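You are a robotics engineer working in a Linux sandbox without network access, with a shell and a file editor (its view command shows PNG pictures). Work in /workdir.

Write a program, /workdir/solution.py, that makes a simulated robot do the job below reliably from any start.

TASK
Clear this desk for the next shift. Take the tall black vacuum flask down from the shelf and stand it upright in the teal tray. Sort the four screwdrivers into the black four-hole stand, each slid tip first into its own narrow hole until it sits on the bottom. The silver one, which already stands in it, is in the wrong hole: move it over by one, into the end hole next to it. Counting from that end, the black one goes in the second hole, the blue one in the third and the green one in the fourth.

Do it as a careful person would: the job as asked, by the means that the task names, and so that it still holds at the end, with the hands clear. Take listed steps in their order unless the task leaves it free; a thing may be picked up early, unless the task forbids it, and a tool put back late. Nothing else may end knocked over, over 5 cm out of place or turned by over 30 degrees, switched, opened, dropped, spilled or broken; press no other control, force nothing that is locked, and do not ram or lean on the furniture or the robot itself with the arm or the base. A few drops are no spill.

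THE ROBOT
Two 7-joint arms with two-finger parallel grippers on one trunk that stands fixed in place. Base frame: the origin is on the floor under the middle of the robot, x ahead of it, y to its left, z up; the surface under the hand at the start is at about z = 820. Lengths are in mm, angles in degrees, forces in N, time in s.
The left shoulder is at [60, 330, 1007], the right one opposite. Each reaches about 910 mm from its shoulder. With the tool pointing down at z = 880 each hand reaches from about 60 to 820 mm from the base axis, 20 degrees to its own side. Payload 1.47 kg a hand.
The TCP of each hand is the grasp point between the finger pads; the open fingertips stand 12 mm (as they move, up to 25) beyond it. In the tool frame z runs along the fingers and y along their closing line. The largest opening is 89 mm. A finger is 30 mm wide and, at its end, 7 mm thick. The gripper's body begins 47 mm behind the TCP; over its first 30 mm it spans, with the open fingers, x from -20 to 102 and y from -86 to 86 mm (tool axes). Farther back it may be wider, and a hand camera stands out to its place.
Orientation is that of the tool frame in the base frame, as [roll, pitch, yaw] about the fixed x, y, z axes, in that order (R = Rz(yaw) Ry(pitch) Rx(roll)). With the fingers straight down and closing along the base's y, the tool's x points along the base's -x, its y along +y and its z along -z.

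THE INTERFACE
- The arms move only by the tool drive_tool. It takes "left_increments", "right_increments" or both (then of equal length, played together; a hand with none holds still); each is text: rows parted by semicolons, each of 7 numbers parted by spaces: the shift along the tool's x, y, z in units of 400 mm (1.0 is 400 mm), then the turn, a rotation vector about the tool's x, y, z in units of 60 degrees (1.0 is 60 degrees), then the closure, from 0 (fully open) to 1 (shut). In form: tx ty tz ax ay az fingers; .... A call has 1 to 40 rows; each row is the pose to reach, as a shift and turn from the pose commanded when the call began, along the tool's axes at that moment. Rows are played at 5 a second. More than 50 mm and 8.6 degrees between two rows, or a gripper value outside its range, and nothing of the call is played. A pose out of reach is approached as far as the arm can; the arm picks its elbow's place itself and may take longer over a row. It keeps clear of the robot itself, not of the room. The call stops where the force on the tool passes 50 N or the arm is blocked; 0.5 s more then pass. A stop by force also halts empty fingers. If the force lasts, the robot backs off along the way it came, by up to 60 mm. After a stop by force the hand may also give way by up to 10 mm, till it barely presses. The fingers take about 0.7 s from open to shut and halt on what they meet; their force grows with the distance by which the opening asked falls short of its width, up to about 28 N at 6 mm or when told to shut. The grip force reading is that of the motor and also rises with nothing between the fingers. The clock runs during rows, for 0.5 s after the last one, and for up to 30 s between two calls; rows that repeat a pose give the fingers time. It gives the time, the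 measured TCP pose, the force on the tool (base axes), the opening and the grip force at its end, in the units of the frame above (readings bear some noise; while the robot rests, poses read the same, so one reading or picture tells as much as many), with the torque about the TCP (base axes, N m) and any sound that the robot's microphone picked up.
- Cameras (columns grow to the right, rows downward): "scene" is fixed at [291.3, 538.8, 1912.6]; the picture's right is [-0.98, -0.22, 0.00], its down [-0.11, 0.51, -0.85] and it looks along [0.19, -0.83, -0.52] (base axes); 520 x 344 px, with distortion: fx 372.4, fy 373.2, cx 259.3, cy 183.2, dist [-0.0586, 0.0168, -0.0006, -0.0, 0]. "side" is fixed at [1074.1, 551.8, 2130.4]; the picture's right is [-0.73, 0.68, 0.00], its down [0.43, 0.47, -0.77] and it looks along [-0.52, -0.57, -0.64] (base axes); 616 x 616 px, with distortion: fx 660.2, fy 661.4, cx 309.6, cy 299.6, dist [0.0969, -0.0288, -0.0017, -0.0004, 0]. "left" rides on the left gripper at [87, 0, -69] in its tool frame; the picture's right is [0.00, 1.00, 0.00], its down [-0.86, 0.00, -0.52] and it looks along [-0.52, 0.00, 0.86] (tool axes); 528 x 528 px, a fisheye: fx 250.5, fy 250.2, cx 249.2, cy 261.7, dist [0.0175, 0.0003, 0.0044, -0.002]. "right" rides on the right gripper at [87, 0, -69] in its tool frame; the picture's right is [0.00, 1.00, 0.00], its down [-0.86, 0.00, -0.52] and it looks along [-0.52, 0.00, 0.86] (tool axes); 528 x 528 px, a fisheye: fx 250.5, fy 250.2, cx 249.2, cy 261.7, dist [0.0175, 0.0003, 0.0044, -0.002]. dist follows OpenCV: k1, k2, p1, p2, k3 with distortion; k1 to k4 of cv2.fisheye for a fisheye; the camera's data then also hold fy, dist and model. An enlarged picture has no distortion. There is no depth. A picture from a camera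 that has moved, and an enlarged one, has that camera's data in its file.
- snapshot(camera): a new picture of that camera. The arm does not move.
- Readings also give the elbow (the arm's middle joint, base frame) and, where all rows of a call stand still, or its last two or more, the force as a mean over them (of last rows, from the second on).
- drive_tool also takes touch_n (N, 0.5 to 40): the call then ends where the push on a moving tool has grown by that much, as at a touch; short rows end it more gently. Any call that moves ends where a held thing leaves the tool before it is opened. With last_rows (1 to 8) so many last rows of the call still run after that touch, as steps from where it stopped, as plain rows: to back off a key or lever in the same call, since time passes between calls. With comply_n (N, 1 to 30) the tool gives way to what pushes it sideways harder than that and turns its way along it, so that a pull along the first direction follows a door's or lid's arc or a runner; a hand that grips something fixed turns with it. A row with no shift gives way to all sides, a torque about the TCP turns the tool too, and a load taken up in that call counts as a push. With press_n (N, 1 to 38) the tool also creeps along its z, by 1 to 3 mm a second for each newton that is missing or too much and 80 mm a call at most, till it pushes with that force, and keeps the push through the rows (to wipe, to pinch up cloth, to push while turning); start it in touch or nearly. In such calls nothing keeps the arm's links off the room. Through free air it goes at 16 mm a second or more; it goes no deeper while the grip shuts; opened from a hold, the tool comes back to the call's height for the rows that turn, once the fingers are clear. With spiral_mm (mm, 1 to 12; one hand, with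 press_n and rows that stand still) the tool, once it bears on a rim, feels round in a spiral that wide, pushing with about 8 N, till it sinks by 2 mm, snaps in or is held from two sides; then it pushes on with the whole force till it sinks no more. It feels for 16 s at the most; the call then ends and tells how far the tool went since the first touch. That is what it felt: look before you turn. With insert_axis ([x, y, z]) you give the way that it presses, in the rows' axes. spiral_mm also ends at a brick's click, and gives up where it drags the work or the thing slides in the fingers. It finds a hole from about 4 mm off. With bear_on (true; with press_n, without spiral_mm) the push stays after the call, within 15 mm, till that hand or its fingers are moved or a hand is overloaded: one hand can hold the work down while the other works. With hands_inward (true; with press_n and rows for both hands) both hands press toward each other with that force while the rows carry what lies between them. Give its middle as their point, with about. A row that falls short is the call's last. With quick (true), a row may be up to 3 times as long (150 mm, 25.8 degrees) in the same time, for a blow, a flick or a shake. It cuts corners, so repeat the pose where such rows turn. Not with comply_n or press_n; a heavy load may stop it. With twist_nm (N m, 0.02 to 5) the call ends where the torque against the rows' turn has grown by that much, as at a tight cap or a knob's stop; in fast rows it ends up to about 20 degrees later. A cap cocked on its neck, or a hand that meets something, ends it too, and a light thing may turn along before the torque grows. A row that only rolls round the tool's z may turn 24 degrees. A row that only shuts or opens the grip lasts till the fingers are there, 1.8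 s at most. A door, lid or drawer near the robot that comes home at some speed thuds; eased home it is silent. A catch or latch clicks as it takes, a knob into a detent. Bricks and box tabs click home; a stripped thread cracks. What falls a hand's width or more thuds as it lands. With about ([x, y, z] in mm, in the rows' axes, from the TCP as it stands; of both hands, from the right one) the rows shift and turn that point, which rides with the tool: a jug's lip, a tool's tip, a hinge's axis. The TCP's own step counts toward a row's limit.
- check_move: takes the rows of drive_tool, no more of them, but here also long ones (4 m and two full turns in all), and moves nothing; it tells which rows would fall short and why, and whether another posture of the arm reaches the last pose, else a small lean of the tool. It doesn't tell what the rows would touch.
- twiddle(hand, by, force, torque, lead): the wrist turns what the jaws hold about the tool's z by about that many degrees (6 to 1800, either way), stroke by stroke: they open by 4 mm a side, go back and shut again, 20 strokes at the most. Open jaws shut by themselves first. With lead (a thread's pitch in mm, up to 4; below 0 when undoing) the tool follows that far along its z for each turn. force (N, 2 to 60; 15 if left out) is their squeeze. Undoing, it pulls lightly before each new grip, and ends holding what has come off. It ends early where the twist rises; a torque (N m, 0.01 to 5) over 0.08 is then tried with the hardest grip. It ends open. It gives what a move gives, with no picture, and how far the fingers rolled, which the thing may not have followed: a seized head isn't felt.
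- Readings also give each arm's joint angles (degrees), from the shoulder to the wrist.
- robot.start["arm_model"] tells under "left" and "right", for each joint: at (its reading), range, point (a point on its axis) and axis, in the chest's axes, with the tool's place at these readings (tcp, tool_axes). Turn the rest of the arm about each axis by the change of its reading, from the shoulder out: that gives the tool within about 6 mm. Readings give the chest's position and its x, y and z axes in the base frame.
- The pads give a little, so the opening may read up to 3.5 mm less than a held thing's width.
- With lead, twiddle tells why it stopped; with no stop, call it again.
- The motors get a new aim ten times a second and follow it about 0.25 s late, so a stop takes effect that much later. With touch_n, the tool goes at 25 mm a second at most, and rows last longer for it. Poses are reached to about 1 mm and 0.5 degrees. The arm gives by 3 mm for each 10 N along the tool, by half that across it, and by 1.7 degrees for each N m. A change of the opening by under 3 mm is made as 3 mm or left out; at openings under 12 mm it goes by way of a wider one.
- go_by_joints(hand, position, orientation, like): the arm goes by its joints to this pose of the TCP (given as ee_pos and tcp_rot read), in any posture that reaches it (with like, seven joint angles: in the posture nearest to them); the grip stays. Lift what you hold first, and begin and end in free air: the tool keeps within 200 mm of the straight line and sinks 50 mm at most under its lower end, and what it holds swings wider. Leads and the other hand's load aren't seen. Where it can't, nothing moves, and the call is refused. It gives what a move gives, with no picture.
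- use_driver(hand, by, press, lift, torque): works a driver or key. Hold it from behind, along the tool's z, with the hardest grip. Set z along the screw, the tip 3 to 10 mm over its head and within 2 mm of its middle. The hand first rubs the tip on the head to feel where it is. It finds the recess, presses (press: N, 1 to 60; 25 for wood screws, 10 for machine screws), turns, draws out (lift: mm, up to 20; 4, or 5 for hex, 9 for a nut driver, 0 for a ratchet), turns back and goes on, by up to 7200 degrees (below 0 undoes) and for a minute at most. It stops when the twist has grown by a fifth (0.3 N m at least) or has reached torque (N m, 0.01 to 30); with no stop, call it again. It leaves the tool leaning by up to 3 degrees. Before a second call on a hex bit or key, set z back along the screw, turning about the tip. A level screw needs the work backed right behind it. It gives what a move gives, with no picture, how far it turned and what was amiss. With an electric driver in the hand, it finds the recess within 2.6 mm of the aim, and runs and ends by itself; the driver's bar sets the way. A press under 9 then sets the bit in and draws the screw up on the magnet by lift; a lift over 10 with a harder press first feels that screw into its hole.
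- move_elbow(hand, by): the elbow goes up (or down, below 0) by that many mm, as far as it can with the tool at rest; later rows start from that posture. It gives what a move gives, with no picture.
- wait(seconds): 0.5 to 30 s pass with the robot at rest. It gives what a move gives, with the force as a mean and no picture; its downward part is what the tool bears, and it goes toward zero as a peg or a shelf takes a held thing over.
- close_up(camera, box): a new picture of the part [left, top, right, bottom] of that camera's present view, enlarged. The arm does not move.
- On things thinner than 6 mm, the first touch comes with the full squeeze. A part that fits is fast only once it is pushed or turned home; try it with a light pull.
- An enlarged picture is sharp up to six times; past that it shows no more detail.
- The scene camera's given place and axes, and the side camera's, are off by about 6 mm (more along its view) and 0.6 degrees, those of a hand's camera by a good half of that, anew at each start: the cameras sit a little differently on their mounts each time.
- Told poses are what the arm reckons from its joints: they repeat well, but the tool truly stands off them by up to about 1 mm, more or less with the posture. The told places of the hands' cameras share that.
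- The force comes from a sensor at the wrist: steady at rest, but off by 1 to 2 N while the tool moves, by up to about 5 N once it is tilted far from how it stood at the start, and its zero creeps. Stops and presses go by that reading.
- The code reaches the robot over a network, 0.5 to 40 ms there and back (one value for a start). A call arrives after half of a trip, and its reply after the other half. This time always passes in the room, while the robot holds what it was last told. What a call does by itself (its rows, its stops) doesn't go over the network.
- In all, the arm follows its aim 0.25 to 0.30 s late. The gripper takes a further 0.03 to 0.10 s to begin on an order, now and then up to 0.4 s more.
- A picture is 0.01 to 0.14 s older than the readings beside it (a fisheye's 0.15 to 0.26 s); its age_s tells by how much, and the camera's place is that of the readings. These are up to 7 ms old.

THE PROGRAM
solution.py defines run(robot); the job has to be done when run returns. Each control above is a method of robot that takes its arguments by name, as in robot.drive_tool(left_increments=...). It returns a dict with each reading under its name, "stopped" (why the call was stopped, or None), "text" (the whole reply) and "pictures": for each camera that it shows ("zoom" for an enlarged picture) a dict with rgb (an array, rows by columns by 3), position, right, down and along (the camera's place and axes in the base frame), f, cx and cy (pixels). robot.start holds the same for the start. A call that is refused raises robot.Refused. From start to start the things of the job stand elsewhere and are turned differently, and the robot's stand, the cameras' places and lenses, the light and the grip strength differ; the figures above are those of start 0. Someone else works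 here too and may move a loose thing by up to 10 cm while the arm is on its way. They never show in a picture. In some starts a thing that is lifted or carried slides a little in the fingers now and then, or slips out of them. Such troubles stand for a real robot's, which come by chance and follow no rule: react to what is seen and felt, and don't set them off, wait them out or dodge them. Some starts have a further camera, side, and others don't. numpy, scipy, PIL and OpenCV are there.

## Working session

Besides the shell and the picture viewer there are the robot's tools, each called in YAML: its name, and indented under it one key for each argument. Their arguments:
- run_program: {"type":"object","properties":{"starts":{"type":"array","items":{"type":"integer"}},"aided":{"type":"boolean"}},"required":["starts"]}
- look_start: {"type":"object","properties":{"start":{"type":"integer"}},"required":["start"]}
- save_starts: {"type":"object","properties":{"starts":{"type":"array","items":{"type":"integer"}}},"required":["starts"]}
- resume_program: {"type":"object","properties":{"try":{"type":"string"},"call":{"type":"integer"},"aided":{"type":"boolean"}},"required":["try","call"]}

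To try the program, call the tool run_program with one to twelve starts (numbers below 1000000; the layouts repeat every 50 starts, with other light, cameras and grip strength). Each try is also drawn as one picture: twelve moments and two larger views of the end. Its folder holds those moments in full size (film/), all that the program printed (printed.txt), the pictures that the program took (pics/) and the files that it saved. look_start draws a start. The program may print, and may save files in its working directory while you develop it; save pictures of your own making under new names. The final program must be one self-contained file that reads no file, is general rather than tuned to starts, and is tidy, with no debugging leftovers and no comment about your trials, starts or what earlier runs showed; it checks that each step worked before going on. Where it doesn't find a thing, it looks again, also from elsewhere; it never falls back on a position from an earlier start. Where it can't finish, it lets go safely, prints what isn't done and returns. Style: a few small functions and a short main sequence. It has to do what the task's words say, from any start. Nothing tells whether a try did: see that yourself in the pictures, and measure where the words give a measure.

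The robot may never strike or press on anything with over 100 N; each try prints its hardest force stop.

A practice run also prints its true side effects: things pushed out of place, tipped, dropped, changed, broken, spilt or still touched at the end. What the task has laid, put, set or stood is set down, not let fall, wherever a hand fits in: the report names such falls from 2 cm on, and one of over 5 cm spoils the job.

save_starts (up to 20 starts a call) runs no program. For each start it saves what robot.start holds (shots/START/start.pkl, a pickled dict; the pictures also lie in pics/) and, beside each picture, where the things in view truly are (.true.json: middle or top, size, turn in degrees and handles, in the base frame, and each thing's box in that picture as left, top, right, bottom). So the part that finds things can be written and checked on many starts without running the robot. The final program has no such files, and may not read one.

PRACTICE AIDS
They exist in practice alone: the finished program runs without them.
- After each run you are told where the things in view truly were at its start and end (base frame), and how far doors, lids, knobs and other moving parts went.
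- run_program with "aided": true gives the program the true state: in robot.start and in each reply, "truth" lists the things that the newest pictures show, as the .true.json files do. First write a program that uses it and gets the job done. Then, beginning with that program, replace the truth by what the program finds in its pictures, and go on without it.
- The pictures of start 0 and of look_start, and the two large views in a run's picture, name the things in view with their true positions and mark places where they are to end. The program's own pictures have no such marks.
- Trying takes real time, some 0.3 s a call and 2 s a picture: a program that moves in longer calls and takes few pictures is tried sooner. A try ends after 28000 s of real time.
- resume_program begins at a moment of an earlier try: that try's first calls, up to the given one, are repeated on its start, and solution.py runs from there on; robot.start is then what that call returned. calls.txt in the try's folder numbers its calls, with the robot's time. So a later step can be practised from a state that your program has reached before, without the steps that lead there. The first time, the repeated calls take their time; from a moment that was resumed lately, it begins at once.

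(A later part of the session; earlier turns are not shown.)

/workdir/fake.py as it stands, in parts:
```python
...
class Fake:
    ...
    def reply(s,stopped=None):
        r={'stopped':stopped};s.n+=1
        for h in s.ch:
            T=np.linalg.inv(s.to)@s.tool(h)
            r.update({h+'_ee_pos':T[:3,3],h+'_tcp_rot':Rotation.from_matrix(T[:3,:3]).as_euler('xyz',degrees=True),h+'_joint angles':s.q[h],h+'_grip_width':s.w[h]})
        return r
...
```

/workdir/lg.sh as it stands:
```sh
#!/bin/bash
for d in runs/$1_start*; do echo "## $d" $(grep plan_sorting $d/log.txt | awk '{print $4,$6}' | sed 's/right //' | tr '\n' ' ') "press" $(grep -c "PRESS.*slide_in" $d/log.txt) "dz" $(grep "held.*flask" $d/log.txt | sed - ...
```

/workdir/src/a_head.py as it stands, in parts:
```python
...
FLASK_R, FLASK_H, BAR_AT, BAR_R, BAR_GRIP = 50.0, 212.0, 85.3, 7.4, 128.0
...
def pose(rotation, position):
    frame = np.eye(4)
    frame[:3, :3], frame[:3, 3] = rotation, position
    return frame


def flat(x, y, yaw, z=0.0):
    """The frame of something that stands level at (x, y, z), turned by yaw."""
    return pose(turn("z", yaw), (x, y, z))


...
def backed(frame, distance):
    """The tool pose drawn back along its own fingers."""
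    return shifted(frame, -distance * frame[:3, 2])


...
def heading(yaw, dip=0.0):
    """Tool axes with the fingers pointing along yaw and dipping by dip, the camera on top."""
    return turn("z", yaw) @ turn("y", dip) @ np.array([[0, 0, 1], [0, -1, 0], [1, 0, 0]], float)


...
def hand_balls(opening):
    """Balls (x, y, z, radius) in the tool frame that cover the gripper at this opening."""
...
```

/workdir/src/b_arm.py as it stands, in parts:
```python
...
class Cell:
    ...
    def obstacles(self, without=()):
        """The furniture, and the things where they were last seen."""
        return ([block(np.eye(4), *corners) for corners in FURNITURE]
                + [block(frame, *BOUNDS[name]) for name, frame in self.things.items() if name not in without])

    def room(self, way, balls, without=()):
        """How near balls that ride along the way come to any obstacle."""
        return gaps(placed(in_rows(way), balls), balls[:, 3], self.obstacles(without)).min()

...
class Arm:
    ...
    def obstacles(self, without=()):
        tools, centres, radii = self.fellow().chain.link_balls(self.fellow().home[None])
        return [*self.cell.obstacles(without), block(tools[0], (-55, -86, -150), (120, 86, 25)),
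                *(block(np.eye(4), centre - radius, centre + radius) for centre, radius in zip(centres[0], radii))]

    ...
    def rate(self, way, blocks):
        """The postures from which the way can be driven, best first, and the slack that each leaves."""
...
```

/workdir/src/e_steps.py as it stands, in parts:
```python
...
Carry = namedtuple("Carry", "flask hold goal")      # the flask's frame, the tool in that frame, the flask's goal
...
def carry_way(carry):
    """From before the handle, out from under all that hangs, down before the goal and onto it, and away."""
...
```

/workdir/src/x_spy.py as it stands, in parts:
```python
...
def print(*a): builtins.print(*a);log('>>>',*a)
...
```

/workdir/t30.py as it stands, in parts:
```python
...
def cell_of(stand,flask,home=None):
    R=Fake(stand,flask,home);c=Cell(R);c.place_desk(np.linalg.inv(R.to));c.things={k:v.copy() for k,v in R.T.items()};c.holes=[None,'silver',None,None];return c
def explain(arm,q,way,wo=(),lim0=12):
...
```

run_program:
  starts: [42,45]
  aided: true

```text
start 42: the program ran to its end; ended at 416 s after 272 calls; force stops 0; side effects: none; picture: runs/032_start42/film.png
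truly, at the start (base frame, mm): vacuum flask middle [585.0, 569.0, 1416.0], turned 138.0 degrees; job tray middle [276.0, 771.0, 836.0], turned -45.0 degrees; screwdriver middle [400.0, 622.0, 890.0], turned -45.0 degrees; desk stand hole one top [378.0, 640.0, 828.0], turned -45.0 degrees; screwdriver middle [444.0, 473.0, 826.0], turned -45.0 degrees; desk stand hole two top [400.0, 619.0, 828.0], turned -45.0 degrees; screwdriver middle [480.0, 437.0, 826.0], turned -45.0 degrees; desk stand hole three top [421.0, 598.0, 828.0], turned -45.0 degrees; screwdriver middle [515.0, 402.0, 826.0], turned -45.0 degrees; desk stand hole four top [442.0, 576.0, 828.0], turned -45.0 degrees; hot air wand cord middle [304.0, 743.0, 1198.0]; soldering iron cord middle [246.0, 828.0, 1330.0]; wide rework station iron switch middle [270.0, 815.0, 1340.0], turned to -12.0 degrees (shut -12.0, open 12.0); wide rework station hot air switch middle [224.0, 861.0, 1340.0], turned to -12.0 degrees (shut -12.0, open 12.0); shelf power supply power switch middle [339.0, 659.0, 1335.0], turned to 12.0 degrees (shut -12.0, open 12.0); wide rework station iron heat dial middle [292.0, 784.0, 1374.0], turned to 0.0 degrees (shut 0.0, open 240.0)
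truly, at the end (base frame, mm): vacuum flask middle [246.0, 777.0, 934.0], turned 157.0 degrees; job tray middle [276.0, 771.0, 836.0], turned -45.0 degrees; screwdriver middle [379.0, 643.0, 890.0], turned -49.0 degrees; desk stand hole one top [378.0, 640.0, 828.0], turned -45.0 degrees; screwdriver middle [399.0, 620.0, 890.0], turned -140.0 degrees; desk stand hole two top [399.0, 619.0, 828.0], turned -45.0 degrees; screwdriver middle [421.0, 595.0, 890.0], turned -138.0 degrees; desk stand hole three top [421.0, 598.0, 828.0], turned -45.0 degrees; screwdriver middle [442.0, 579.0, 890.0], turned 172.0 degrees; desk stand hole four top [442.0, 576.0, 828.0], turned -45.0 degrees; screwdriver stand middle [410.0, 608.0, 857.0], turned -45.0 degrees; hot air wand cord middle [304.0, 743.0, 1198.0]; shelf power supply power switch middle [339.0, 659.0, 1335.0], turned to 12.0 degrees (shut -12.0, open 12.0); shelf power supply voltage dial middle [344.0, 645.0, 1374.0], turned to 120.0 degrees (shut 0.0, open 240.0)
truly, parts that move: wide rework station iron switch turns from -12 (shut) to 12 (open) degrees: -12 at the start, -12 to -12 on the way, -12 at the end; wide rework station hot air switch turns from -12 (shut) to 12 (open) degrees: -12 at the start, -12 to -12 on the way, -12 at the end; shelf power supply power switch turns from -12 (shut) to 12 (open) degrees: 12 at the start, 12 to 12 on the way, 12 at the end; wide rework station iron heat dial turns from 0 (shut) to 240 (open) degrees: 0 at the start, 0 to 0 on the way, 0 at the end; shelf power supply voltage dial turns from 0 (shut) to 240 (open) degrees: 120 at the start, 120 to 120 on the way, 120 at the end; light bar wall switch turns from -12 (shut) to 12 (open) degrees: 12 at the start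, 12 to 12 on the way, 12 at the end; stereo microscope ring light switch turns from -12 (shut) to 12 (open) degrees: -12 at the start, -12 to -12 on the way, -12 at the end; stereo microscope focus knob turns from 0 (shut) to 240 (open) degrees: 0 at the start, 0 to 0 on the way, 0 at the end
Done: the flask stands in the tray and the screwdrivers are sorted.

start 45: the program ran to its end; ended at 1589 s after 736 calls; force stops 0; side effects: none; picture: runs/032_start45/film.png
truly, at the start (base frame, mm): vacuum flask middle [843.0, 275.0, 1416.0], turned -87.0 degrees; job tray middle [790.0, 600.0, 836.0], turned -90.0 degrees; screwdriver middle [772.0, 407.0, 890.0], turned -90.0 degrees; desk stand hole one top [770.0, 435.0, 828.0], turned -90.0 degrees; screwdriver middle [698.0, 270.0, 826.0], turned -90.0 degrees; desk stand hole two top [770.0, 405.0, 828.0], turned -90.0 degrees; screwdriver middle [698.0, 220.0, 826.0], turned -90.0 degrees; desk stand hole three top [770.0, 375.0, 828.0], turned -90.0 degrees; screwdriver middle [698.0, 170.0, 826.0], turned -90.0 degrees; desk stand hole four top [770.0, 345.0, 828.0], turned -90.0 degrees
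truly, at the end (base frame, mm): vacuum flask middle [865.0, 290.0, 1416.0], turned -101.0 degrees; job tray middle [790.0, 600.0, 836.0], turned -90.0 degrees; screwdriver middle [773.0, 438.0, 890.0], turned -90.0 degrees; desk stand hole one top [770.0, 436.0, 828.0], turned -90.0 degrees; screwdriver middle [772.0, 408.0, 890.0], turned 164.0 degrees; desk stand hole two top [770.0, 406.0, 828.0], turned -90.0 degrees; screwdriver middle [772.0, 378.0, 890.0], turned 165.0 degrees; desk stand hole three top [770.0, 376.0, 828.0], turned -90.0 degrees; screwdriver middle [772.0, 344.0, 890.0], turned 105.0 degrees; desk stand hole four top [770.0, 346.0, 828.0], turned -90.0 degrees; screwdriver stand middle [770.0, 391.0, 857.0], turned -90.0 degrees; hot air wand cord middle [790.0, 560.0, 1198.0]; shelf power supply power switch middle [756.0, 476.0, 1335.0], turned to 12.0 degrees (shut -12.0, open 12.0); shelf power supply voltage dial middle [750.0, 463.0, 1374.0], turned to 120.0 degrees (shut 0.0, open 240.0)
truly, parts that move: shelf power supply power switch turns from -12 (shut) to 12 (open) degrees: 12 at the start, 12 to 12 on the way, 12 at the end; shelf power supply voltage dial turns from 0 (shut) to 240 (open) degrees: 120 at the start, 120 to 120 on the way, 120 at the end; wide rework station iron heat dial turns from 0 (shut) to 240 (open) degrees: 0 at the start, 0 to 0 on the way, 0 at the end; light bar wall switch turns from -12 (shut) to 12 (open) degrees: 12 at the start, 12 to 12 on the way, 12 at the end; shelf power supply output button slides from 0 (shut) to 3 (open) mm: -0 at the start, -0 to -0 on the way, -0 at the end; wide rework station iron switch turns from -12 (shut) to 12 (open) degrees: -12 at the start, -12 to -12 on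 the way, -12 at the end; stereo microscope focus knob turns from 0 (shut) to 240 (open) degrees: 0 at the start, 0 to 0 on the way, 0 at the end; stereo microscope ring light switch turns from -12 (shut) to 12 (open) degrees: -12 at the start, -12 to -12 on the way, -12 at the end
Trouble: no hand can get at the flask's handle.
Trouble: no hand can get at the flask's handle.
Trouble: no hand can get at the flask's handle.
Trouble: no hand can get at the flask's handle.
Trouble: no hand can get at the flask's handle.
Trouble: no hand can get at the flask's handle.
Trouble: no hand can get at the flask's handle.
Trouble: no hand can get at the flask's handle.
Trouble: no hand can get at the flask's handle.
Trouble: no hand can get at the flask's handle.
Trouble: no hand can get at the flask's handle.
Trouble: no hand can get at the flask's handle.
Trouble: no hand can get at the flask's handle.
Trouble: no hand can get at the flask's handle.
Trouble: no hand can get at the flask's handle.
Trouble: no hand can get at the flask's handle.
Trouble: no hand can get at the flask's handle.
Trouble: no hand can get at the flask's handle.
Trouble: no hand can get at the flask's handle.
Trouble: no hand can get at the flask's handle.
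Trouble: no hand can get at the flask's handle.
Trouble: no hand can get at the flask's handle.
Trouble: no hand can get at the flask's handle.
Not done: flask.
```

View /workdir/runs/032_start45/film.png

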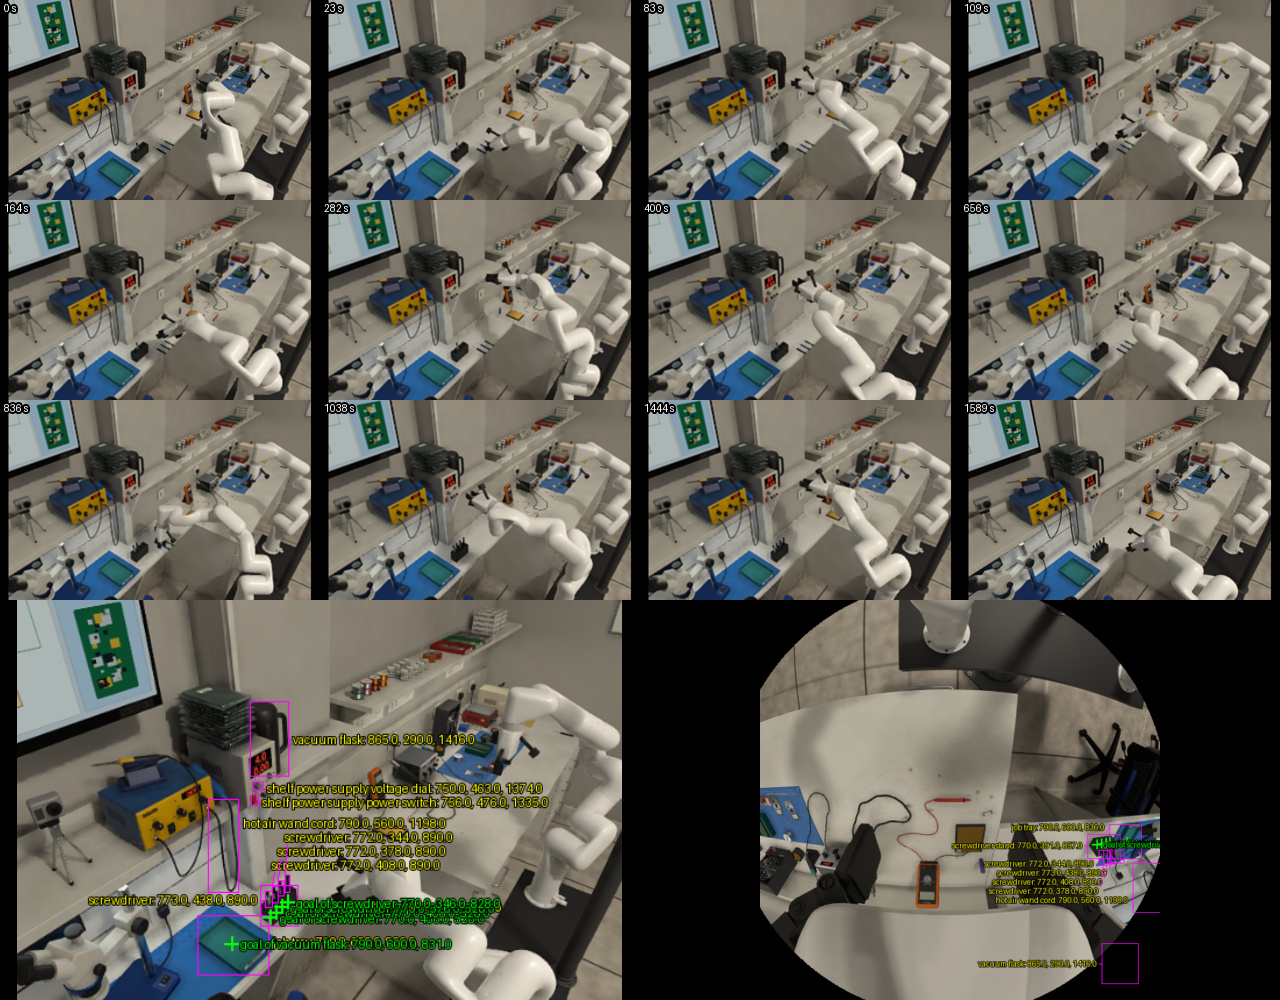

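```bash
cd /workdir && ./lg.sh 032 | cut -c1-220 | head -30; head -70 runs/032_start45/log.txt | cut -c1-220; tail -1 runs/032_start45/log.txt | cut -c1-200; tail -1 runs/032_start42/log.txt | cut -c1-200
```

```text
## runs/032_start42 left 85 left 85 left 85 left 85/-120 press 0 dz 134.3/1. 132.8/1. 133.3/0.
## runs/032_start45 left 75 left 75/120 left 75/120 left 75/-120 press 1 dz
>>> Trouble: no hand can get at the flask's handle.
>>> Trouble: no hand can get at the flask's handle.
>>> Trouble: no hand can get at the flask's handle.
>>> Trouble: no hand can get at the flask's handle.
>>> Trouble: no hand can get at the flask's handle.
>>> Trouble: no hand can get at the flask's handle.
>>> Trouble: no hand can get at the flask's handle.
>>> Trouble: no hand can get at the flask's handle.
>>> Trouble: no hand can get at the flask's handle.
>>> Trouble: no hand can get at the flask's handle.
>>> Trouble: no hand can get at the flask's handle.
>>> Trouble: no hand can get at the flask's handle.
>>> Trouble: no hand can get at the flask's handle.
>>> Trouble: no hand can get at the flask's handle.
>>> Trouble: no hand can get at the flask's handle.
>>> Trouble: no hand can get at the flask's handle.
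>>> Trouble: no hand can get at the flask's handle.
>>> Trouble: no hand can get at the flask's handle.
>>> Trouble: no hand can get at the flask's handle.
>>> Trouble: no hand can get at the flask's handle.
>>> Trouble: no hand can get at the flask's handle.
>>> Trouble: no hand can get at the flask's handle.
>>> Trouble: no hand can get at the flask's handle.
>>> Not done: flask.
truth flask[182, -197, 1310, -87, 0] tray[130, 105, 836, -90, 0] stand[110, -60, 828, -90, 0] sd[112, -88, 890, -90, 3][38, -225, 826, -90, 90][38, -275, 826, -90, 90][38, -325, 826, -90, 90]
0 t=0 == locate_desk 
   0 find_desk [674.5 493.8   0.    1.5] s=0.55
   0 find_flask [ 161.8 -211.4 1310.    32.6] s=0.25
  OFF 7 locate_mat/look_at/travel/hop_to [ 85.   3. -79. 103.  -0.  70. -24.] [ 74.   2. -67. 103.  -1.  70. -24.] slack [152. 153.]
   12 find_mat [-13.3  -0.6   0.   -1.2] s=0.79
12 t=15 == survey flask[182, -197, 1310, -87, 0] tray[130, 105, 836, -90, 0] stand[110, -60, 828, -90, 0] sd[112, -88, 890, -90, 3][38, -225, 826, -90, 90][38, -275, 826, -90, 90][38, -325, 826, -90, 90]
   19 find_tray [137.8 106.2 824.   -0.4] s=0.69
   19 find_flask [176.5 115.9 828.   -3.8] s=0.05
   19 find_stand [ 108.2 -104.1  820.     0.1] s=0.87
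   19 find_standing 0 [103.7 -62.4 829.   -0.1] s=0.17
   19 find_standing 1 [106.3 -91.2 828.4   0.1] s=1.00
   19 find_standing 2 [ 112.4 -112.1  828.5   -0.1] s=0.12
   19 find_standing 3 [ 113.5 -159.8  829.     0.6] s=0.14
   19 find_lying green [  98.5 -325.5  826.1  179.9] s=1.08
   19 find_lying blue [  98.9 -275.   826.1  179.8] s=1.02
   19 find_lying black [  99.  -224.7  826.1  179.9] s=1.10
19 t=23 == move_flask 
   40 find_flask [ 180.7 -195.8 1310.   -88.2] s=0.77
   40 plan_carry None
40 t=46 == roll_flask 
   40 plan_carry None
   40 plan_carry None
   40 plan_carry None
   40 plan_carry left dip -12 goal [127.8 106.2 828.  -70. ]
   47 find_flask [ 177.9 -194.6 1310.   -88.3] s=0.72
   47 check_flask [ 177.9 -194.5 1310.   -88.3]
  STOP 50 move_flask/roll_flask/drive [ 133.9 -209.2 1379.6] stopped in row 10 (left hand): the force on the tool changed by as much as was asked; the 
  PRESS 51 move_flask/roll_flask/drive [ 131.6 -174.2 1380.4] time_s: 92.0 left_ee_pos: [793.9, 319.5, 1380.4] left_tcp_rot: [-179.3, -80.2, -1.3] left_contact_force: [-10.3, -4.4, -0.2] left_wrist_torque: [0.04, -0.11, 
53 t=95 == survey flask[209, -182, 1310, -101, 0] tray[130, 105, 836, -90, 0] stand[110, -60, 828, -90, 0] sd[112, -88, 890, -90, 3][38, -225, 826, -90, 90][38, -275, 826, -90, 90][38, -325, 826, -90, 90]
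   61 find_tray [132.3 107.8 824.    0.5] s=0.72
   61 find_flask [174.1 117.1 828.   -4.6] s=0.05
   61 find_stand [ 109.  -103.2  820.     0.1] s=0.86
   61 find_standing 0 [118.5 -60.6 829.1   0.5] s=0.17
   61 find_standing 1 [107.  -90.5 828.3   0. ] s=1.00
   61 find_standing 2 [ 101.7 -114.7  827.8    0.4] s=0.13
   61 find_standing 3 [ 117.  -157.2  828.3    0.8] s=0.15
   61 find_lying green [  99.3 -325.   826.1  179.7] s=1.08
   61 find_lying blue [  99.7 -274.3  826.1  179.7] s=1.02
   61 find_lying black [  99.4 -224.2  826.1  179.7] s=1.12
61 t=104 == move_flask 
  OFF 75 move_flask/locate_flask/look_at/travel/hop_to [ 83. -52. -58. 102. -84.  20.  38.] [ 77. -44. -60. 103. -74.  12.  34.] slack [94. 95.]
  OFF 76 move_flask/locate_flask/look_at/travel/hop_to [ 92. -62. -62. 101. -79.  20.  22.] [ 86. -53. -66. 103. -65.  11.  17.] slack [65. 65.]
   78 find_flask [ 207.7 -181.4 1310.  -102.1] s=0.66
   78 plan_carry None
78 t=124 == roll_flask 
   78 plan_carry None
   78 plan_carry None
>>> Trouble: no hand can get at the flask's handle.
78 t=124 == survey flask[209, -182, 1310, -101, 0] tray[130, 105, 836, -90, 0] stand[110, -60, 828, -90, 0] sd[112, -88, 890, -90, 3][38, -225, 826, -90, 90][38, -275, 826, -90, 90][38, -325, 826, -90, 90]
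   83 find_tray [131.9 108.2 824.    0.2] s=0.70
   83 find_flask [174.1 116.1 828.   -3.6] s=0.05
   83 find_stand [ 108.9 -103.1  820.     0.1] s=0.86
   83 find_standing 0 [118.5 -61.  829.    0.6] s=0.20
   83 find_standing 1 [107.6 -90.  828.9   0.1] s=1.00
   83 find_standing 2 [ 103.9 -115.2  828.1    0.3] s=0.11
   83 find_standing 3 [ 115.5 -158.3  828.8    0.7] s=0.12
   83 find_lying green [  99.2 -325.4  826.1  179.7] s=1.08
   83 find_lying blue [  99.4 -274.5  826.1  179.9] s=1.01
   83 find_lying black [  99.3 -224.2  826.1  179.9] s=1.12
83 t=159 == move_flask 
   101 find_flask [ 207.7 -180.8 1310.  -102.2] s=0.67
   101 plan_carry None
101 t=181 == roll_flask 
   101 plan_carry None
   101 plan_carry None
>>> Trouble: no hand can get at the flask's handle.
101 t=181 == survey flask[209, -182, 1310, -101, 0] tray[130, 105, 836, -90, 0] stand[110, -60, 828, -90, 0] sd[112, -88, 890, -90, 3][38, -225, 826, -90, 90][38, -275, 826, -90, 90][38, -325, 826, -90, 90]
  OFF 103 survey/look_at/travel/hop_to [ 74. -51. -61. 123. -76.  26.  40.] [ 67. -42. -60. 124. -65.  17.  35.] slack [112. 109.]
   107 find_tray [132.4 107.9 824.    0.6] s=0.72
END 736 calls t 1588.9 cpu 1308 flask[209, -182, 1310, -101, 0] tray[130, 105, 836, -90, 0] stand[110, -59, 828, -90, 0] sd[113, -57, 890, -90, 3][112, -87, 890, 164, 3][112, -117, 890, 165, 2][112, -
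END 272 calls t 416.1 cpu 82 flask[122, 109, 828, 112, 0] tray[131, 105, 836, -90, 0] stand[110, -60, 828, -90, 0] sd[113, -59, 890, -94, 3][111, -89, 890, 175, 0][109, -122, 890, 177, 5][112, -148, 8
```

```bash
cd /workdir && grep "held.*flask" runs/032_start42/log.txt; cat > t32.py <<'E'
from t30 import *
for fl in ((182,-197,-87),(209,-182,-101)):
  c=cell_of((-660,-495,0),fl);a=c.arms[0];F=c.things['flask'];wo=('flask','tray');a.cell.reply['left_grip_width']=29;side=np.sign(fl[2])
  for grip in (128,105):
    for dip in (12,0,-12,-25):
        out=[]
        for yaw in (30,20,5):
            k=Carry(F,backed(pose(heading(-90*side,dip),(BAR_AT,0,grip)),12),flat(120,105,yaw+90*side,828));w=carry_way(k);P,S=a.rate(w,a.obstacles(wo))
            out.append(f'{yaw}: room {c.room(w,hand_balls(29),wo):3.0f} slack {S.max(initial=-999):4.0f} n{(S>0).sum():3d}')
            if yaw==20: keep=(P,S,w)
        print(fl,grip,dip,' | '.join(out),flush=True)
        P,S,w=keep
        if len(P) and grip==128: explain(a,P[S.argmax()],w,wo,8)
E
python t32.py
```

```text
   held 92 [ 193. -194. 1473.] flask [ 207.  -278.1 1339.    92.     1. ] dz 134.3 w 16.0 Fz -6.0
   held 93 [ 60. 182. 997.] flask [101.3 106.6 864.  111.    1. ] dz 132.8 w 16.0 Fz -6.1
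   held 94 [ 80. 183. 961.] flask [122.2 107.5 828.  112.    0. ] dz 133.3 w 16.0 Fz -4.9
(182, -197, -87) 128 12 30: room  10 slack -100 n  0 | 20: room  20 slack -100 n  0 | 5: room  39 slack -100 n  0
      row [ 145. -284. 1447.] miss 6.0 step 27 room 170#12b11 trunk 194#1 apart 385 lim 22#3 [ 18.  43. -27.  19.   5.  43.  14.]
      row [ 175. -283. 1440.] miss 34.5 step 2 room 155#12b11 trunk 197#1 apart 384 lim 22#3 [ 16.  45. -26.  19.   7.  41.  13.]
      row [ 175. -283. 1470.] miss 55.5 step 1 room 157#12b11 trunk 197#1 apart 384 lim 22#3 [ 16.  44. -25.  19.   7.  42.  11.]
      row [ 142. -283. 1470.] miss 29.3 step 3 room 173#12b11 trunk 194#1 apart 384 lim 22#3 [ 18.  41. -26.  19.   6.  44.  12.]
      row [ 110. -283. 1470.] miss 0.0 step 11 room 191#12b11 trunk 199#1 apart 378 lim 11#3 [ 15.  45. -27.   8.   7.  52.  14.]
      row [  78. -283. 1470.] miss 227.0 step 21 room 69#12b11 trunk 230#1 apart 367 lim 0#3 [  4.  61. -24.  -3.  10.  73.  17.]
      row [  45. -283. 1470.] miss 647.8 step 31 room 30#20b11 trunk 177#0 apart 367 lim 0#3 [-10.  87. -22.  -3.  12. 104.  22.]
      row [  13. -283. 1470.] miss 1043.5 step 38 room 5#0b9 trunk 16#0 apart 293 lim 0#1 [-24. 118. -21.  -3.  13. 142.  30.]
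      row [  13. -283. 1470.] miss 944.0 step 49 room -8#18b8 trunk 153#0 apart 162 lim 0#5 [-18.  91. -29.  46.  47. 178.  60.]
      row [  14. -258. 1441.] miss 657.3 step 83 room 80#16b9 trunk 196#0 apart 165 lim 17#5 [  2.  47. -36. 123. 115. 161. 143.]
      row [  15. -233. 1412.] miss 351.0 step 96 room 259#16b9 trunk 199#1 apart 129 lim 0#6 [ 11. -30. -16. 154. 159.  65. 175.]
      row [  17. -207. 1383.] miss 122.8 step 80 room 254#12b11 trunk 157#1 apart 298 lim 0#4 [-24.  -7.  24.  86. 175. -15. 161.]
      row [  18. -182. 1354.] miss 166.8 step 94 room 224#12b11 trunk 149#2 apart 312 lim 0#6 [-115.   -8.  119.   75.  153.  -23.  175.]
      row [  19. -157. 1325.] miss 88.4 step 22 room 214#12b11 trunk 134#2 apart 314 lim 0#4 [-122.  -15.  112.   67.  175.  -30.  175.]
      row [  21. -132. 1295.] miss 86.0 step 9 room 209#12b11 trunk 133#2 apart 307 lim 0#4 [-114.  -14.  103.   76.  175.  -23.  175.]
      row [  26. -113. 1262.] miss 84.6 step 7 room 200#12b11 trunk 134#2 apart 301 lim 0#4 [-111.  -13.   99.   83.  175.  -17.  175.]
      row [  32.  -94. 1229.] miss 82.6 step 6 room 195#12b11 trunk 139#2 apart 296 lim 0#4 [-112.  -13.  100.   89.  175.  -11.  175.]
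      row [  38.  -75. 1196.] miss 80.2 step 6 room 195#12b11 trunk 146#2 apart 293 lim 0#4 [-117.  -12.  104.   94.  175.   -5.  175.]
      row [  44.  -56. 1163.] miss 77.6 step 8 room 197#12b8 trunk 158#2 apart 291 lim 0#4 [-126.  -12.  112.   98.  175.    0.  175.]
      row [  50.  -36. 1130.] miss 75.6 step 11 room 195#12b8 trunk 170#1 apart 291 lim 0#4 [-137.  -13.  122.  101.  175.    6.  175.]
      row [  56.  -17. 1097.] miss 74.8 step 11 room 197#12b8 trunk 180#1 apart 292 lim 0#4 [-148.  -14.  132.  103.  175.   11.  175.]
      row [  62.    2. 1064.] miss 74.3 step 10 room 205#12b8 trunk 186#1 apart 295 lim 0#4 [-158.  -17.  142.  104.  175.   15.  175.]
      row [  68.   21. 1030.] miss 73.0 step 9 room 197#16b9 trunk 193#1 apart 300 lim 0#4 [-167.  -20.  150.  105.  175.   20.  175.]
      row [  92.   21. 1013.] miss 73.8 step 6 room 178#14b11 trunk 200#1 apart 312 lim 0#4 [-173.  -24.  156.  100.  175.   20.  175.]
      row [116.  21. 996.] miss 77.1 step 5 room 153#20b11 trunk 206#1 apart 325 lim 0#0 [-175.  -30.  159.   95.  175.   20.  175.]
      row [127.  21. 977.] miss 84.0 step 3 room 132#20b11 trunk 208#1 apart 329 lim 0#0 [-175.  -33.  160.   93.  175.   22.  175.]
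      row [138.  21. 958.] miss 91.7 step 3 room 113#20b11 trunk 211#1 apart 333 lim 0#0 [-175.  -36.  161.   91.  175.   23.  175.]
      row [104.   8. 966.] miss 76.7 step 10 room 153#20b11 trunk 206#1 apart 313 lim 0#0 [-175.  -29.  160.  101.  175.   26.  175.]
      row [ 69.  -4. 974.] miss 73.6 step 9 room 182#0b11 trunk 198#1 apart 293 lim 0#4 [-171.  -22.  158.  110.  175.   29.  175.]
(182, -197, -87) 128 0 30: room   7 slack -100 n  0 | 20: room  25 slack -100 n  0 | 5: room  40 slack -100 n  0
      row [ 174. -283. 1468.] miss 29.8 step 6 room 156#12b8 trunk 180#1 apart 384 lim 32#3 [ 26.  47. -56.  29.  33.  25.   7.]
(182, -197, -87) 128 -12 30: room  -1 slack -100 n  0 | 20: room  15 slack -100 n  0 | 5: room  33 slack -100 n  0
      row [ 175. -283. 1466.] miss 16.8 step 22 room 134#12b8 trunk 198#1 apart 380 lim 19#3 [ 19.  58. -80.  16.  56.  17.  13.]
      row [ 142. -283. 1466.] miss 148.3 step 25 room 83#12b11 trunk 244#1 apart 367 lim 0#3 [ -6.  55. -92.  -3.  59.  28.  38.]
      row [ 110. -283. 1466.] miss 653.6 step 51 room 26#17b8 trunk 278#0 apart 367 lim 0#3 [-57.  46. -90.  -3.  61.  42.  73.]
      row [  78. -283. 1466.] miss 1254.4 step 77 room 323#16b3 trunk 261#1 apart 366 lim 0#3 [-134.   42.  -73.   -3.   77.   53.  111.]
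      row [  45. -283. 1466.] miss 1533.8 step 41 room 406#16b3 trunk 166#1 apart 366 lim 0#0 [-175.   62.  -56.   -3.   91.   50.  151.]
      row [  13. -283. 1466.] miss 1490.9 step 50 room 411#16b3 trunk 173#1 apart 366 lim 0#0 [-175.   70.  -55.   -3.   90.  100.  175.]
      row [  13. -283. 1466.] miss 1378.6 step 27 room 416#16b3 trunk 109#0 apart 306 lim 0#0 [-175.   97.  -40.   -3.  103.  124.  175.]
      row [  14. -258. 1436.] miss 1383.1 step 21 room 406#16b3 trunk -0#0 apart 319 lim 0#0 [-175.  118.  -34.   -3.  108.  119.  175.]
      row [  15. -233. 1407.] miss 1396.4 step 7 room 406#16b3 trunk -0#0 apart 340 lim 0#0 [-175.  118.  -35.   -3.  107.  112.  175.]
      row [  17. -207. 1378.] miss 1399.1 step 5 room 406#16b3 trunk 2#0 apart 353 lim 0#0 [-175.  118.  -38.   -3.  103.  108.  175.]
      row [  18. -182. 1349.] miss 1382.0 step 6 room 406#16b3 trunk 5#0 apart 353 lim 0#0 [-175.  118.  -43.   -3.   97.  107.  175.]
      row [  19. -157. 1320.] miss 1343.1 step 6 room 406#16b3 trunk 8#0 apart 339 lim 0#0 [-175.  118.  -48.   -3.   91.  112.  175.]
      row [  21. -132. 1291.] miss 1288.8 step 8 room 406#16b3 trunk 10#0 apart 316 lim 0#0 [-175.  118.  -51.   -3.   88.  119.  175.]
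      row [  26. -113. 1257.] miss 1235.0 step 8 room 406#16b3 trunk 9#0 apart 295 lim 0#0 [-175.  118.  -50.   -3.   88.  127.  175.]
      row [  32.  -94. 1224.] miss 1196.2 step 5 room 406#16b3 trunk 6#0 apart 284 lim 0#0 [-175.  118.  -45.   -3.   92.  132.  175.]
      row [  38.  -75. 1191.] miss 1186.2 step 7 room 406#16b3 trunk 2#0 apart 287 lim 0#0 [-175.  118.  -38.   -3.   99.  131.  175.]
      row [  44.  -56. 1158.] miss 1206.4 step 6 room 406#16b3 trunk -2#0 apart 304 lim 0#0 [-175.  118.  -33.   -3.  105.  125.  175.]
      row [  50.  -36. 1125.] miss 1242.6 step 9 room 406#16b3 trunk -3#0 apart 330 lim 0#0 [-175.  118.  -30.   -3.  107.  116.  175.]
      row [  56.  -17. 1092.] miss 1275.2 step 9 room 406#16b3 trunk -2#0 apart 355 lim 0#0 [-175.  118.  -31.   -3.  105.  107.  175.]
      row [  62.    2. 1059.] miss 1289.4 step 5 room 406#16b3 trunk 0#0 apart 366 lim 0#0 [-175.  118.  -36.   -3.  100.  101.  175.]
      row [  68.   21. 1026.] miss 1278.8 step 7 room 406#16b3 trunk 4#0 apart 366 lim 0#0 [-175.  118.  -42.   -3.   93.  101.  175.]
      row [  92.   21. 1009.] miss 1267.8 step 7 room 406#16b3 trunk 8#0 apart 353 lim 0#0 [-175.  118.  -49.   -3.   86.  107.  175.]
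      row [116.  21. 992.] miss 1240.2 step 9 room 406#16b3 trunk 11#0 apart 326 lim 0#0 [-175.  118.  -53.   -3.   81.  116.  175.]
      row [127.  21. 973.] miss 1197.3 step 10 room 406#16b3 trunk 11#0 apart 298 lim 0#0 [-175.  118.  -52.   -3.   81.  126.  175.]
      row [138.  21. 954.] miss 1170.0 step 7 room 406#16b3 trunk 8#0 apart 280 lim 0#0 [-175.  118.  -48.   -3.   86.  133.  175.]
      row [104.   8. 946.] miss 1134.4 step 8 room 406#16b3 trunk 3#0 apart 278 lim 0#0 [-175.  118.  -40.   -3.   94.  134.  175.]
      row [ 69.  -4. 938.] miss 1133.9 step 8 room 406#16b3 trunk -2#0 apart 291 lim 0#0 [-175.  118.  -32.   -3.  101.  129.  175.]
(182, -197, -87) 128 -25 30: room -22 slack -100 n  0 | 20: room  -2 slack -100 n  0 | 5: room  11 slack -100 n  0
      row [  94. -287. 1395.] miss 0.1 step 0 room 189#3b11 trunk 95#1 apart 351 lim 0#6 [  69.   31.  -79.   76. -154.   19. -175.]
      row [ 121. -286. 1408.] miss 0.0 step 13 room 163#3b11 trunk 126#1 apart 366 lim 1#6 [  56.   35.  -73.   63. -152.   13. -174.]
      row [ 148. -284. 1420.] miss 0.8 step 18 room 137#3b11 trunk 153#1 apart 379 lim 0#6 [  42.   42.  -69.   45. -142.    4. -175.]
      row [ 176. -283. 1433.] miss 126.9 step 42 room 114#3b11 trunk 187#1 apart 381 lim 0#6 [  23.   48.  -60.   27. -100.   -1. -175.]
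      row [ 176. -283. 1463.] miss 239.0 step 23 room 110#12b9 trunk 205#1 apart 380 lim 0#6 [  13.   49.  -43.   20.  -77.    1. -175.]
      row [ 143. -283. 1463.] miss 92.1 step 31 room 154#3b11 trunk 173#1 apart 381 lim 0#6 [  30.   45.  -74.   31. -104.   -6. -175.]
      row [ 111. -283. 1463.] miss 3.5 step 54 room 181#12b11 trunk 146#1 apart 374 lim 18#4 [  46.   43.  -79.   42. -157.   -3. -155.]
(182, -197, -87) 105 12 30: room   7 slack -100 n  0 | 20: room  20 slack -100 n  0 | 5: room  38 slack -100 n  0
(182, -197, -87) 105 0 30: room  -2 slack   -0 n  0 | 20: room  15 slack   -1 n  0 | 5: room  27 slack   -0 n  0
(182, -197, -87) 105 -12 30: room -16 slack   13 n 10 | 20: room   1 slack   33 n 22 | 5: room  17 slack   20 n 26
(182, -197, -87) 105 -25 30: room -30 slack  -17 n  0 | 20: room -20 slack   -6 n  0 | 5: room  -9 slack   16 n  6
(209, -182, -101) 128 12 30: room  10 slack -100 n  0 | 20: room  20 slack -100 n  0 | 5: room  39 slack -100 n  0
      row [ 152. -258. 1447.] miss 7.3 step 27 room 110#12b11 trunk 204#1 apart 381 lim 21#3 [ 12.  44. -35.  18.  42.  44. -13.]
      row [ 181. -263. 1440.] miss 45.4 step 6 room 104#12b11 trunk 206#1 apart 381 lim 21#3 [ 12.  46. -29.  18.  37.  42. -13.]
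      row [ 181. -263. 1470.] miss 66.7 step 5 room 114#12b11 trunk 205#1 apart 382 lim 21#3 [ 12.  45. -24.  18.  31.  43. -12.]
      row [ 143. -263. 1470.] miss 29.9 step 8 room 126#12b11 trunk 205#1 apart 383 lim 22#3 [ 11.  40. -17.  19.  23.  44.  -9.]
      row [ 106. -263. 1470.] miss 0.0 step 21 room 150#12b11 trunk 219#1 apart 368 lim 1#3 [  5.  49. -20.  -2.  26.  55.  -4.]
      row [  68. -263. 1470.] miss 420.7 step 28 room 26#12b10 trunk 213#0 apart 367 lim 0#3 [ -9.  76. -18.  -3.  27.  83.   9.]
      row [  30. -263. 1470.] miss 912.7 step 34 room -69#0b10 trunk 59#0 apart 367 lim 0#3 [-22. 110. -17.  -3.  29. 115.  23.]
      row [  -8. -263. 1470.] miss 1090.2 step 34 room -45#18b8 trunk 3#0 apart 262 lim 0#1 [-35. 118. -13.  -3.  33. 148.  43.]
      row [  -8. -263. 1470.] miss 924.4 step 82 room -47#18b8 trunk 9#0 apart 176 lim 0#1 [-38. 118.  19.  -3.  73. 170. 125.]
      row [  -5. -240. 1441.] miss 748.6 step 53 room -71#0b10 trunk 68#0 apart 253 lim 0#1 [ -3. 118.  70.  -3. 126. 146. 175.]
      row [  -2. -217. 1412.] miss 670.8 step 63 room -100#1b10 trunk 15#1 apart 367 lim 0#3 [ 61. 116.  92.  -3. 149.  90. 175.]
      row [   1. -194. 1383.] miss 1178.7 step 54 room 86#27b7 trunk -93#1 apart 367 lim 0#3 [114. 104. 101.  -3. 159.  41. 175.]
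      row [   4. -171. 1354.] miss 1577.1 step 53 room 448#16b3 trunk 140#1 apart 367 lim 0#3 [168.  87. 104.  -3. 162.   3. 175.]
      row [   7. -148. 1325.] miss 1539.8 step 44 room 430#16b3 trunk 176#1 apart 323 lim 0#0 [175.  72. 121.  -3. 175. -41. 137.]
      row [  10. -124. 1295.] miss 1051.1 step 54 room 399#16b3 trunk 157#2 apart 293 lim 0#0 [175.  39. 112.  -3. 166. -95. 136.]
      row [  17. -106. 1262.] miss 1026.8 step 28 room 349#17b4 trunk 96#2 apart 292 lim 0#0 [175.  11.  86.  -3. 140. -95. 130.]
      row [  25.  -88. 1229.] miss 819.0 step 30 room 276#17b4 trunk 170#2 apart 293 lim 0#0 [175. -19. 102.  -3. 160. -95. 146.]
      row [  32.  -70. 1196.] miss 455.0 step 56 room 64#17b9 trunk 246#0 apart 287 lim 0#3 [145. -61. 158.  -3. 175. -95. 175.]
      row [  39.  -52. 1163.] miss 534.3 step 33 room 26#16b7 trunk 125#0 apart 287 lim 0#3 [146. -94. 172.  -3. 175. -95. 175.]
      row [  46.  -34. 1130.] miss 743.5 step 22 room -28#18b9 trunk 16#0 apart 287 lim 0#1 [ 148. -116.  175.   -3.  175.  -95.  173.]
      row [  54.  -15. 1097.] miss 717.6 step 3 room -23#18b9 trunk 17#0 apart 287 lim 0#1 [ 149. -116.  175.   -3.  175.  -95.  170.]
      row [  61.    3. 1064.] miss 694.4 step 2 room -20#18b9 trunk 18#0 apart 287 lim 0#1 [ 149. -116.  175.   -3.  175.  -95.  169.]
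      row [  68.   21. 1030.] miss 673.3 step 1 room -18#18b9 trunk 18#0 apart 287 lim 0#1 [ 149. -116.  175.   -3.  175.  -95.  168.]
      row [  92.   21. 1013.] miss 672.7 step 1 room -10#18b9 trunk 19#0 apart 287 lim 0#1 [ 150. -116.  175.   -3.  175.  -95.  168.]
      row [116.  21. 996.] miss 671.2 step 2 room 5#18b9 trunk 21#0 apart 287 lim 0#1 [ 152. -116.  175.   -3.  175.  -95.  170.]
      row [127.  21. 977.] miss 661.4 step 2 room 9#0b8 trunk 24#0 apart 287 lim 0#1 [ 154. -116.  175.   -3.  175.  -95.  171.]
      row [138.  21. 958.] miss 652.2 step 2 room 2#0b8 trunk 27#0 apart 287 lim 0#1 [ 156. -116.  175.   -3.  175.  -95.  173.]
      row [104.   8. 966.] miss 635.6 step 1 room 1#0b8 trunk 27#0 apart 287 lim 0#1 [ 156. -116.  175.   -3.  175.  -95.  174.]
      row [ 69.  -4. 974.] miss 623.0 step 0 room 2#0b8 trunk 27#0 apart 287 lim 0#1 [ 156. -116.  175.   -3.  175.  -95.  174.]
(209, -182, -101) 128 0 30: room   7 slack -100 n  0 | 20: room  25 slack -100 n  0 | 5: room  40 slack -100 n  0
      row [ 181. -263. 1438.] miss 0.7 step 27 room 95#12b11 trunk 197#1 apart 381 lim 26#3 [ 17.  48. -44.  23.  60.  26. -24.]
      row [ 181. -263. 1468.] miss 34.2 step 14 room 104#12b11 trunk 201#1 apart 382 lim 25#3 [ 15.  46. -33.  22.  46.  27. -19.]
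      row [  30. -263. 1468.] miss 0.9 step 37 room 220#12b11 trunk 172#1 apart 336 lim 90#3 [ 80.  -0. -70.  87.  13.   3. -13.]
      row [  -8. -263. 1468.] miss 0.6 step 41 room 255#12b11 trunk 207#1 apart 319 lim 87#3 [ 58. -11. -46.  94. -28.   3.  21.]
      row [   1. -194. 1380.] miss 1.3 step 35 room 237#12b11 trunk 175#1 apart 291 lim 77#3 [ -2.  -8.  -5. 104. -61. -12.  60.]
      row [   4. -171. 1351.] miss 0.4 step 40 room 232#12b11 trunk 148#1 apart 277 lim 69#3 [-42. -10.  30. 112. -41. -19.  45.]
(209, -182, -101) 128 -12 30: room  -1 slack -100 n  0 | 20: room  15 slack -100 n  0 | 5: room  33 slack -100 n  0
      row [ 152. -258. 1429.] miss 58.4 step 41 room 87#12b11 trunk 220#1 apart 372 lim 0#0 [ 175.  -32. -151.   51.   66.  -10.  -83.]
      row [ 181. -263. 1436.] miss 194.8 step 19 room 66#12b11 trunk 221#1 apart 374 lim 0#0 [ 175.  -33. -163.   50.   54.   -7.  -64.]
      row [ 181. -263. 1466.] miss 190.9 step 27 room 67#12b11 trunk 224#1 apart 380 lim 0#0 [ 175.  -36. -175.   44.   34.   -2.  -37.]
      row [ 143. -263. 1466.] miss 105.7 step 12 room 87#12b11 trunk 216#1 apart 372 lim 0#0 [ 175.  -28. -165.   56.   37.   -7.  -45.]
      row [ 106. -263. 1466.] miss 0.2 step 15 room 150#12b11 trunk 210#1 apart 359 lim 2#0 [ 173.  -21. -151.   67.   41.  -12.  -52.]
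      row [  30. -263. 1466.] miss 0.0 step 31 room 216#12b11 trunk 209#1 apart 326 lim 53#0 [122. -10. -97.  90.  36. -19. -48.]
      row [  -8. -263. 1466.] miss 0.2 step 38 room 251#12b11 trunk 202#2 apart 310 lim 74#5 [ 85. -11. -59.  97.  41. -21. -52.]
(209, -182, -101) 128 -25 30: room -22 slack -100 n  0 | 20: room  -2 slack -100 n  0 | 5: room  11 slack -100 n  0
      row [ 182. -264. 1433.] miss 65.2 step 30 room 54#12b11 trunk 244#1 apart 384 lim 0#0 [ 175.  -57.  -88.   26.   26.  -17. -110.]
      row [ 182. -264. 1463.] miss 230.3 step 76 room 73#12b8 trunk 245#0 apart 371 lim 0#0 [ 175.  -62. -165.    1.   30.   -1.  -48.]
      row [ 144. -264. 1463.] miss 458.4 step 48 room 23#20b11 trunk 136#0 apart 367 lim 0#0 [ 175.  -97. -175.   -3.   10.   24.   -1.]
      row [ 106. -264. 1463.] miss 973.3 step 33 room -90#0b10 trunk 45#0 apart 367 lim 0#0 [ 175. -116. -175.   -3.    7.   56.    6.]
      row [  69. -264. 1463.] miss 1060.9 step 34 room -83#0b10 trunk 45#0 apart 367 lim 0#0 [ 175. -116. -175.   -3.    8.   91.   11.]
      row [  31. -264. 1463.] miss 1091.6 step 35 room -51#0b10 trunk 45#0 apart 355 lim 0#0 [ 175. -116. -173.   -3.   10.  126.   15.]
      row [  -7. -264. 1463.] miss 936.5 step 31 room -67#0b10 trunk 140#0 apart 212 lim 3#0 [ 172.  -96. -163.   22.   13.  157.   34.]
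      row [  -7. -264. 1463.] miss 679.1 step 76 room -30#0b10 trunk 212#0 apart 210 lim 10#5 [ 162.  -76. -160.   66.   82.  168.  110.]
      row [  -4. -240. 1434.] miss 319.7 step 86 room 216#21b10 trunk 214#1 apart 172 lim 0#6 [ 118.   -9. -112.  146.  167.  110.  175.]
      row [  -1. -217. 1405.] miss 156.8 step 78 room 232#12b11 trunk 109#1 apart 298 lim 0#4 [ 138.   17. -140.  108.  175.   32.  175.]
      row [   2. -194. 1375.] miss 59.8 step 13 room 219#12b11 trunk 137#1 apart 298 lim 0#4 [ 151.   12. -151.  108.  175.   32.  175.]
      row [   5. -171. 1346.] miss 50.9 step 7 room 216#12b11 trunk 146#1 apart 288 lim 0#4 [ 157.   11. -158.  112.  175.   37.  175.]
      row [   8. -148. 1317.] miss 45.5 step 5 room 217#12b11 trunk 153#1 apart 278 lim 0#4 [ 160.   10. -162.  117.  175.   42.  175.]
      row [  11. -124. 1288.] miss 42.3 step 5 room 223#12b11 trunk 159#1 apart 270 lim 0#4 [ 161.    9. -165.  120.  175.   47.  175.]
      row [  18. -106. 1255.] miss 40.0 step 5 room 230#12b11 trunk 169#1 apart 264 lim 0#4 [ 162.    6. -167.  122.  175.   52.  175.]
      row [  25.  -88. 1222.] miss 39.0 step 5 room 241#12b11 trunk 180#1 apart 260 lim 0#4 [ 162.    2. -168.  124.  175.   57.  175.]
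      row [  33.  -70. 1189.] miss 38.8 step 5 room 237#16b9 trunk 194#1 apart 257 lim 0#4 [ 161.   -2. -169.  125.  175.   63.  175.]
      row [  40.  -52. 1155.] miss 39.0 step 5 room 219#16b9 trunk 202#1 apart 257 lim 0#4 [ 160.   -7. -168.  125.  175.   67.  175.]
      row [  47.  -33. 1122.] miss 39.0 step 5 room 202#20b11 trunk 210#1 apart 258 lim 0#4 [ 158.  -12. -168.  125.  175.   72.  175.]
      row [  54.  -15. 1089.] miss 38.9 step 6 room 176#0b11 trunk 220#1 apart 261 lim 0#4 [ 155.  -18. -166.  123.  175.   76.  174.]
      row [  62.    3. 1056.] miss 36.5 step 6 room 144#0b11 trunk 232#1 apart 267 lim 0#4 [ 152.  -24. -164.  121.  175.   80.  172.]
      row [  69.   21. 1023.] miss 30.9 step 7 room 112#0b11 trunk 246#1 apart 274 lim 0#4 [ 149.  -31. -162.  118.  175.   83.  170.]
      row [  93.   21. 1006.] miss 22.1 step 6 room 84#0b11 trunk 257#1 apart 288 lim 0#4 [ 148.  -37. -159.  112.  175.   83.  167.]
      row [117.  21. 989.] miss 13.2 step 7 room 57#0b11 trunk 267#1 apart 303 lim 0#4 [ 147.  -43. -157.  106.  175.   82.  165.]
      row [128.  21. 970.] miss 5.6 step 4 room 35#0b11 trunk 273#0 apart 311 lim 0#4 [ 147.  -48. -157.  102.  175.   82.  164.]
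      row [139.  21. 951.] miss 0.6 step 4 room 13#0b11 trunk 265#0 apart 319 lim 0#4 [ 148.  -52. -157.   98.  175.   82.  163.]
      row [107.  10. 935.] miss 0.1 step 8 room 24#0b11 trunk 269#0 apart 302 lim 0#4 [ 147.  -50. -157.  106.  175.   89.  163.]
      row [ 75.  -2. 919.] miss 0.0 step 7 room 50#0b11 trunk 271#0 apart 285 lim 0#4 [ 147.  -49. -157.  114.  175.   95.  163.]
(209, -182, -101) 105 12 30: room   7 slack -100 n  0 | 20: room  20 slack -100 n  0 | 5: room  38 slack -100 n  0
(209, -182, -101) 105 0 30: room  -2 slack -100 n  0 | 20: room  15 slack -100 n  0 | 5: room  27 slack -100 n  0
(209, -182, -101) 105 -12 30: room -16 slack  -24 n  0 | 20: room   1 slack   10 n  4 | 5: room  17 slack   14 n  5
(209, -182, -101) 105 -25 30: room -30 slack -100 n  0 | 20: room -20 slack  -21 n  0 | 5: room  -9 slack   -5 n  0
```

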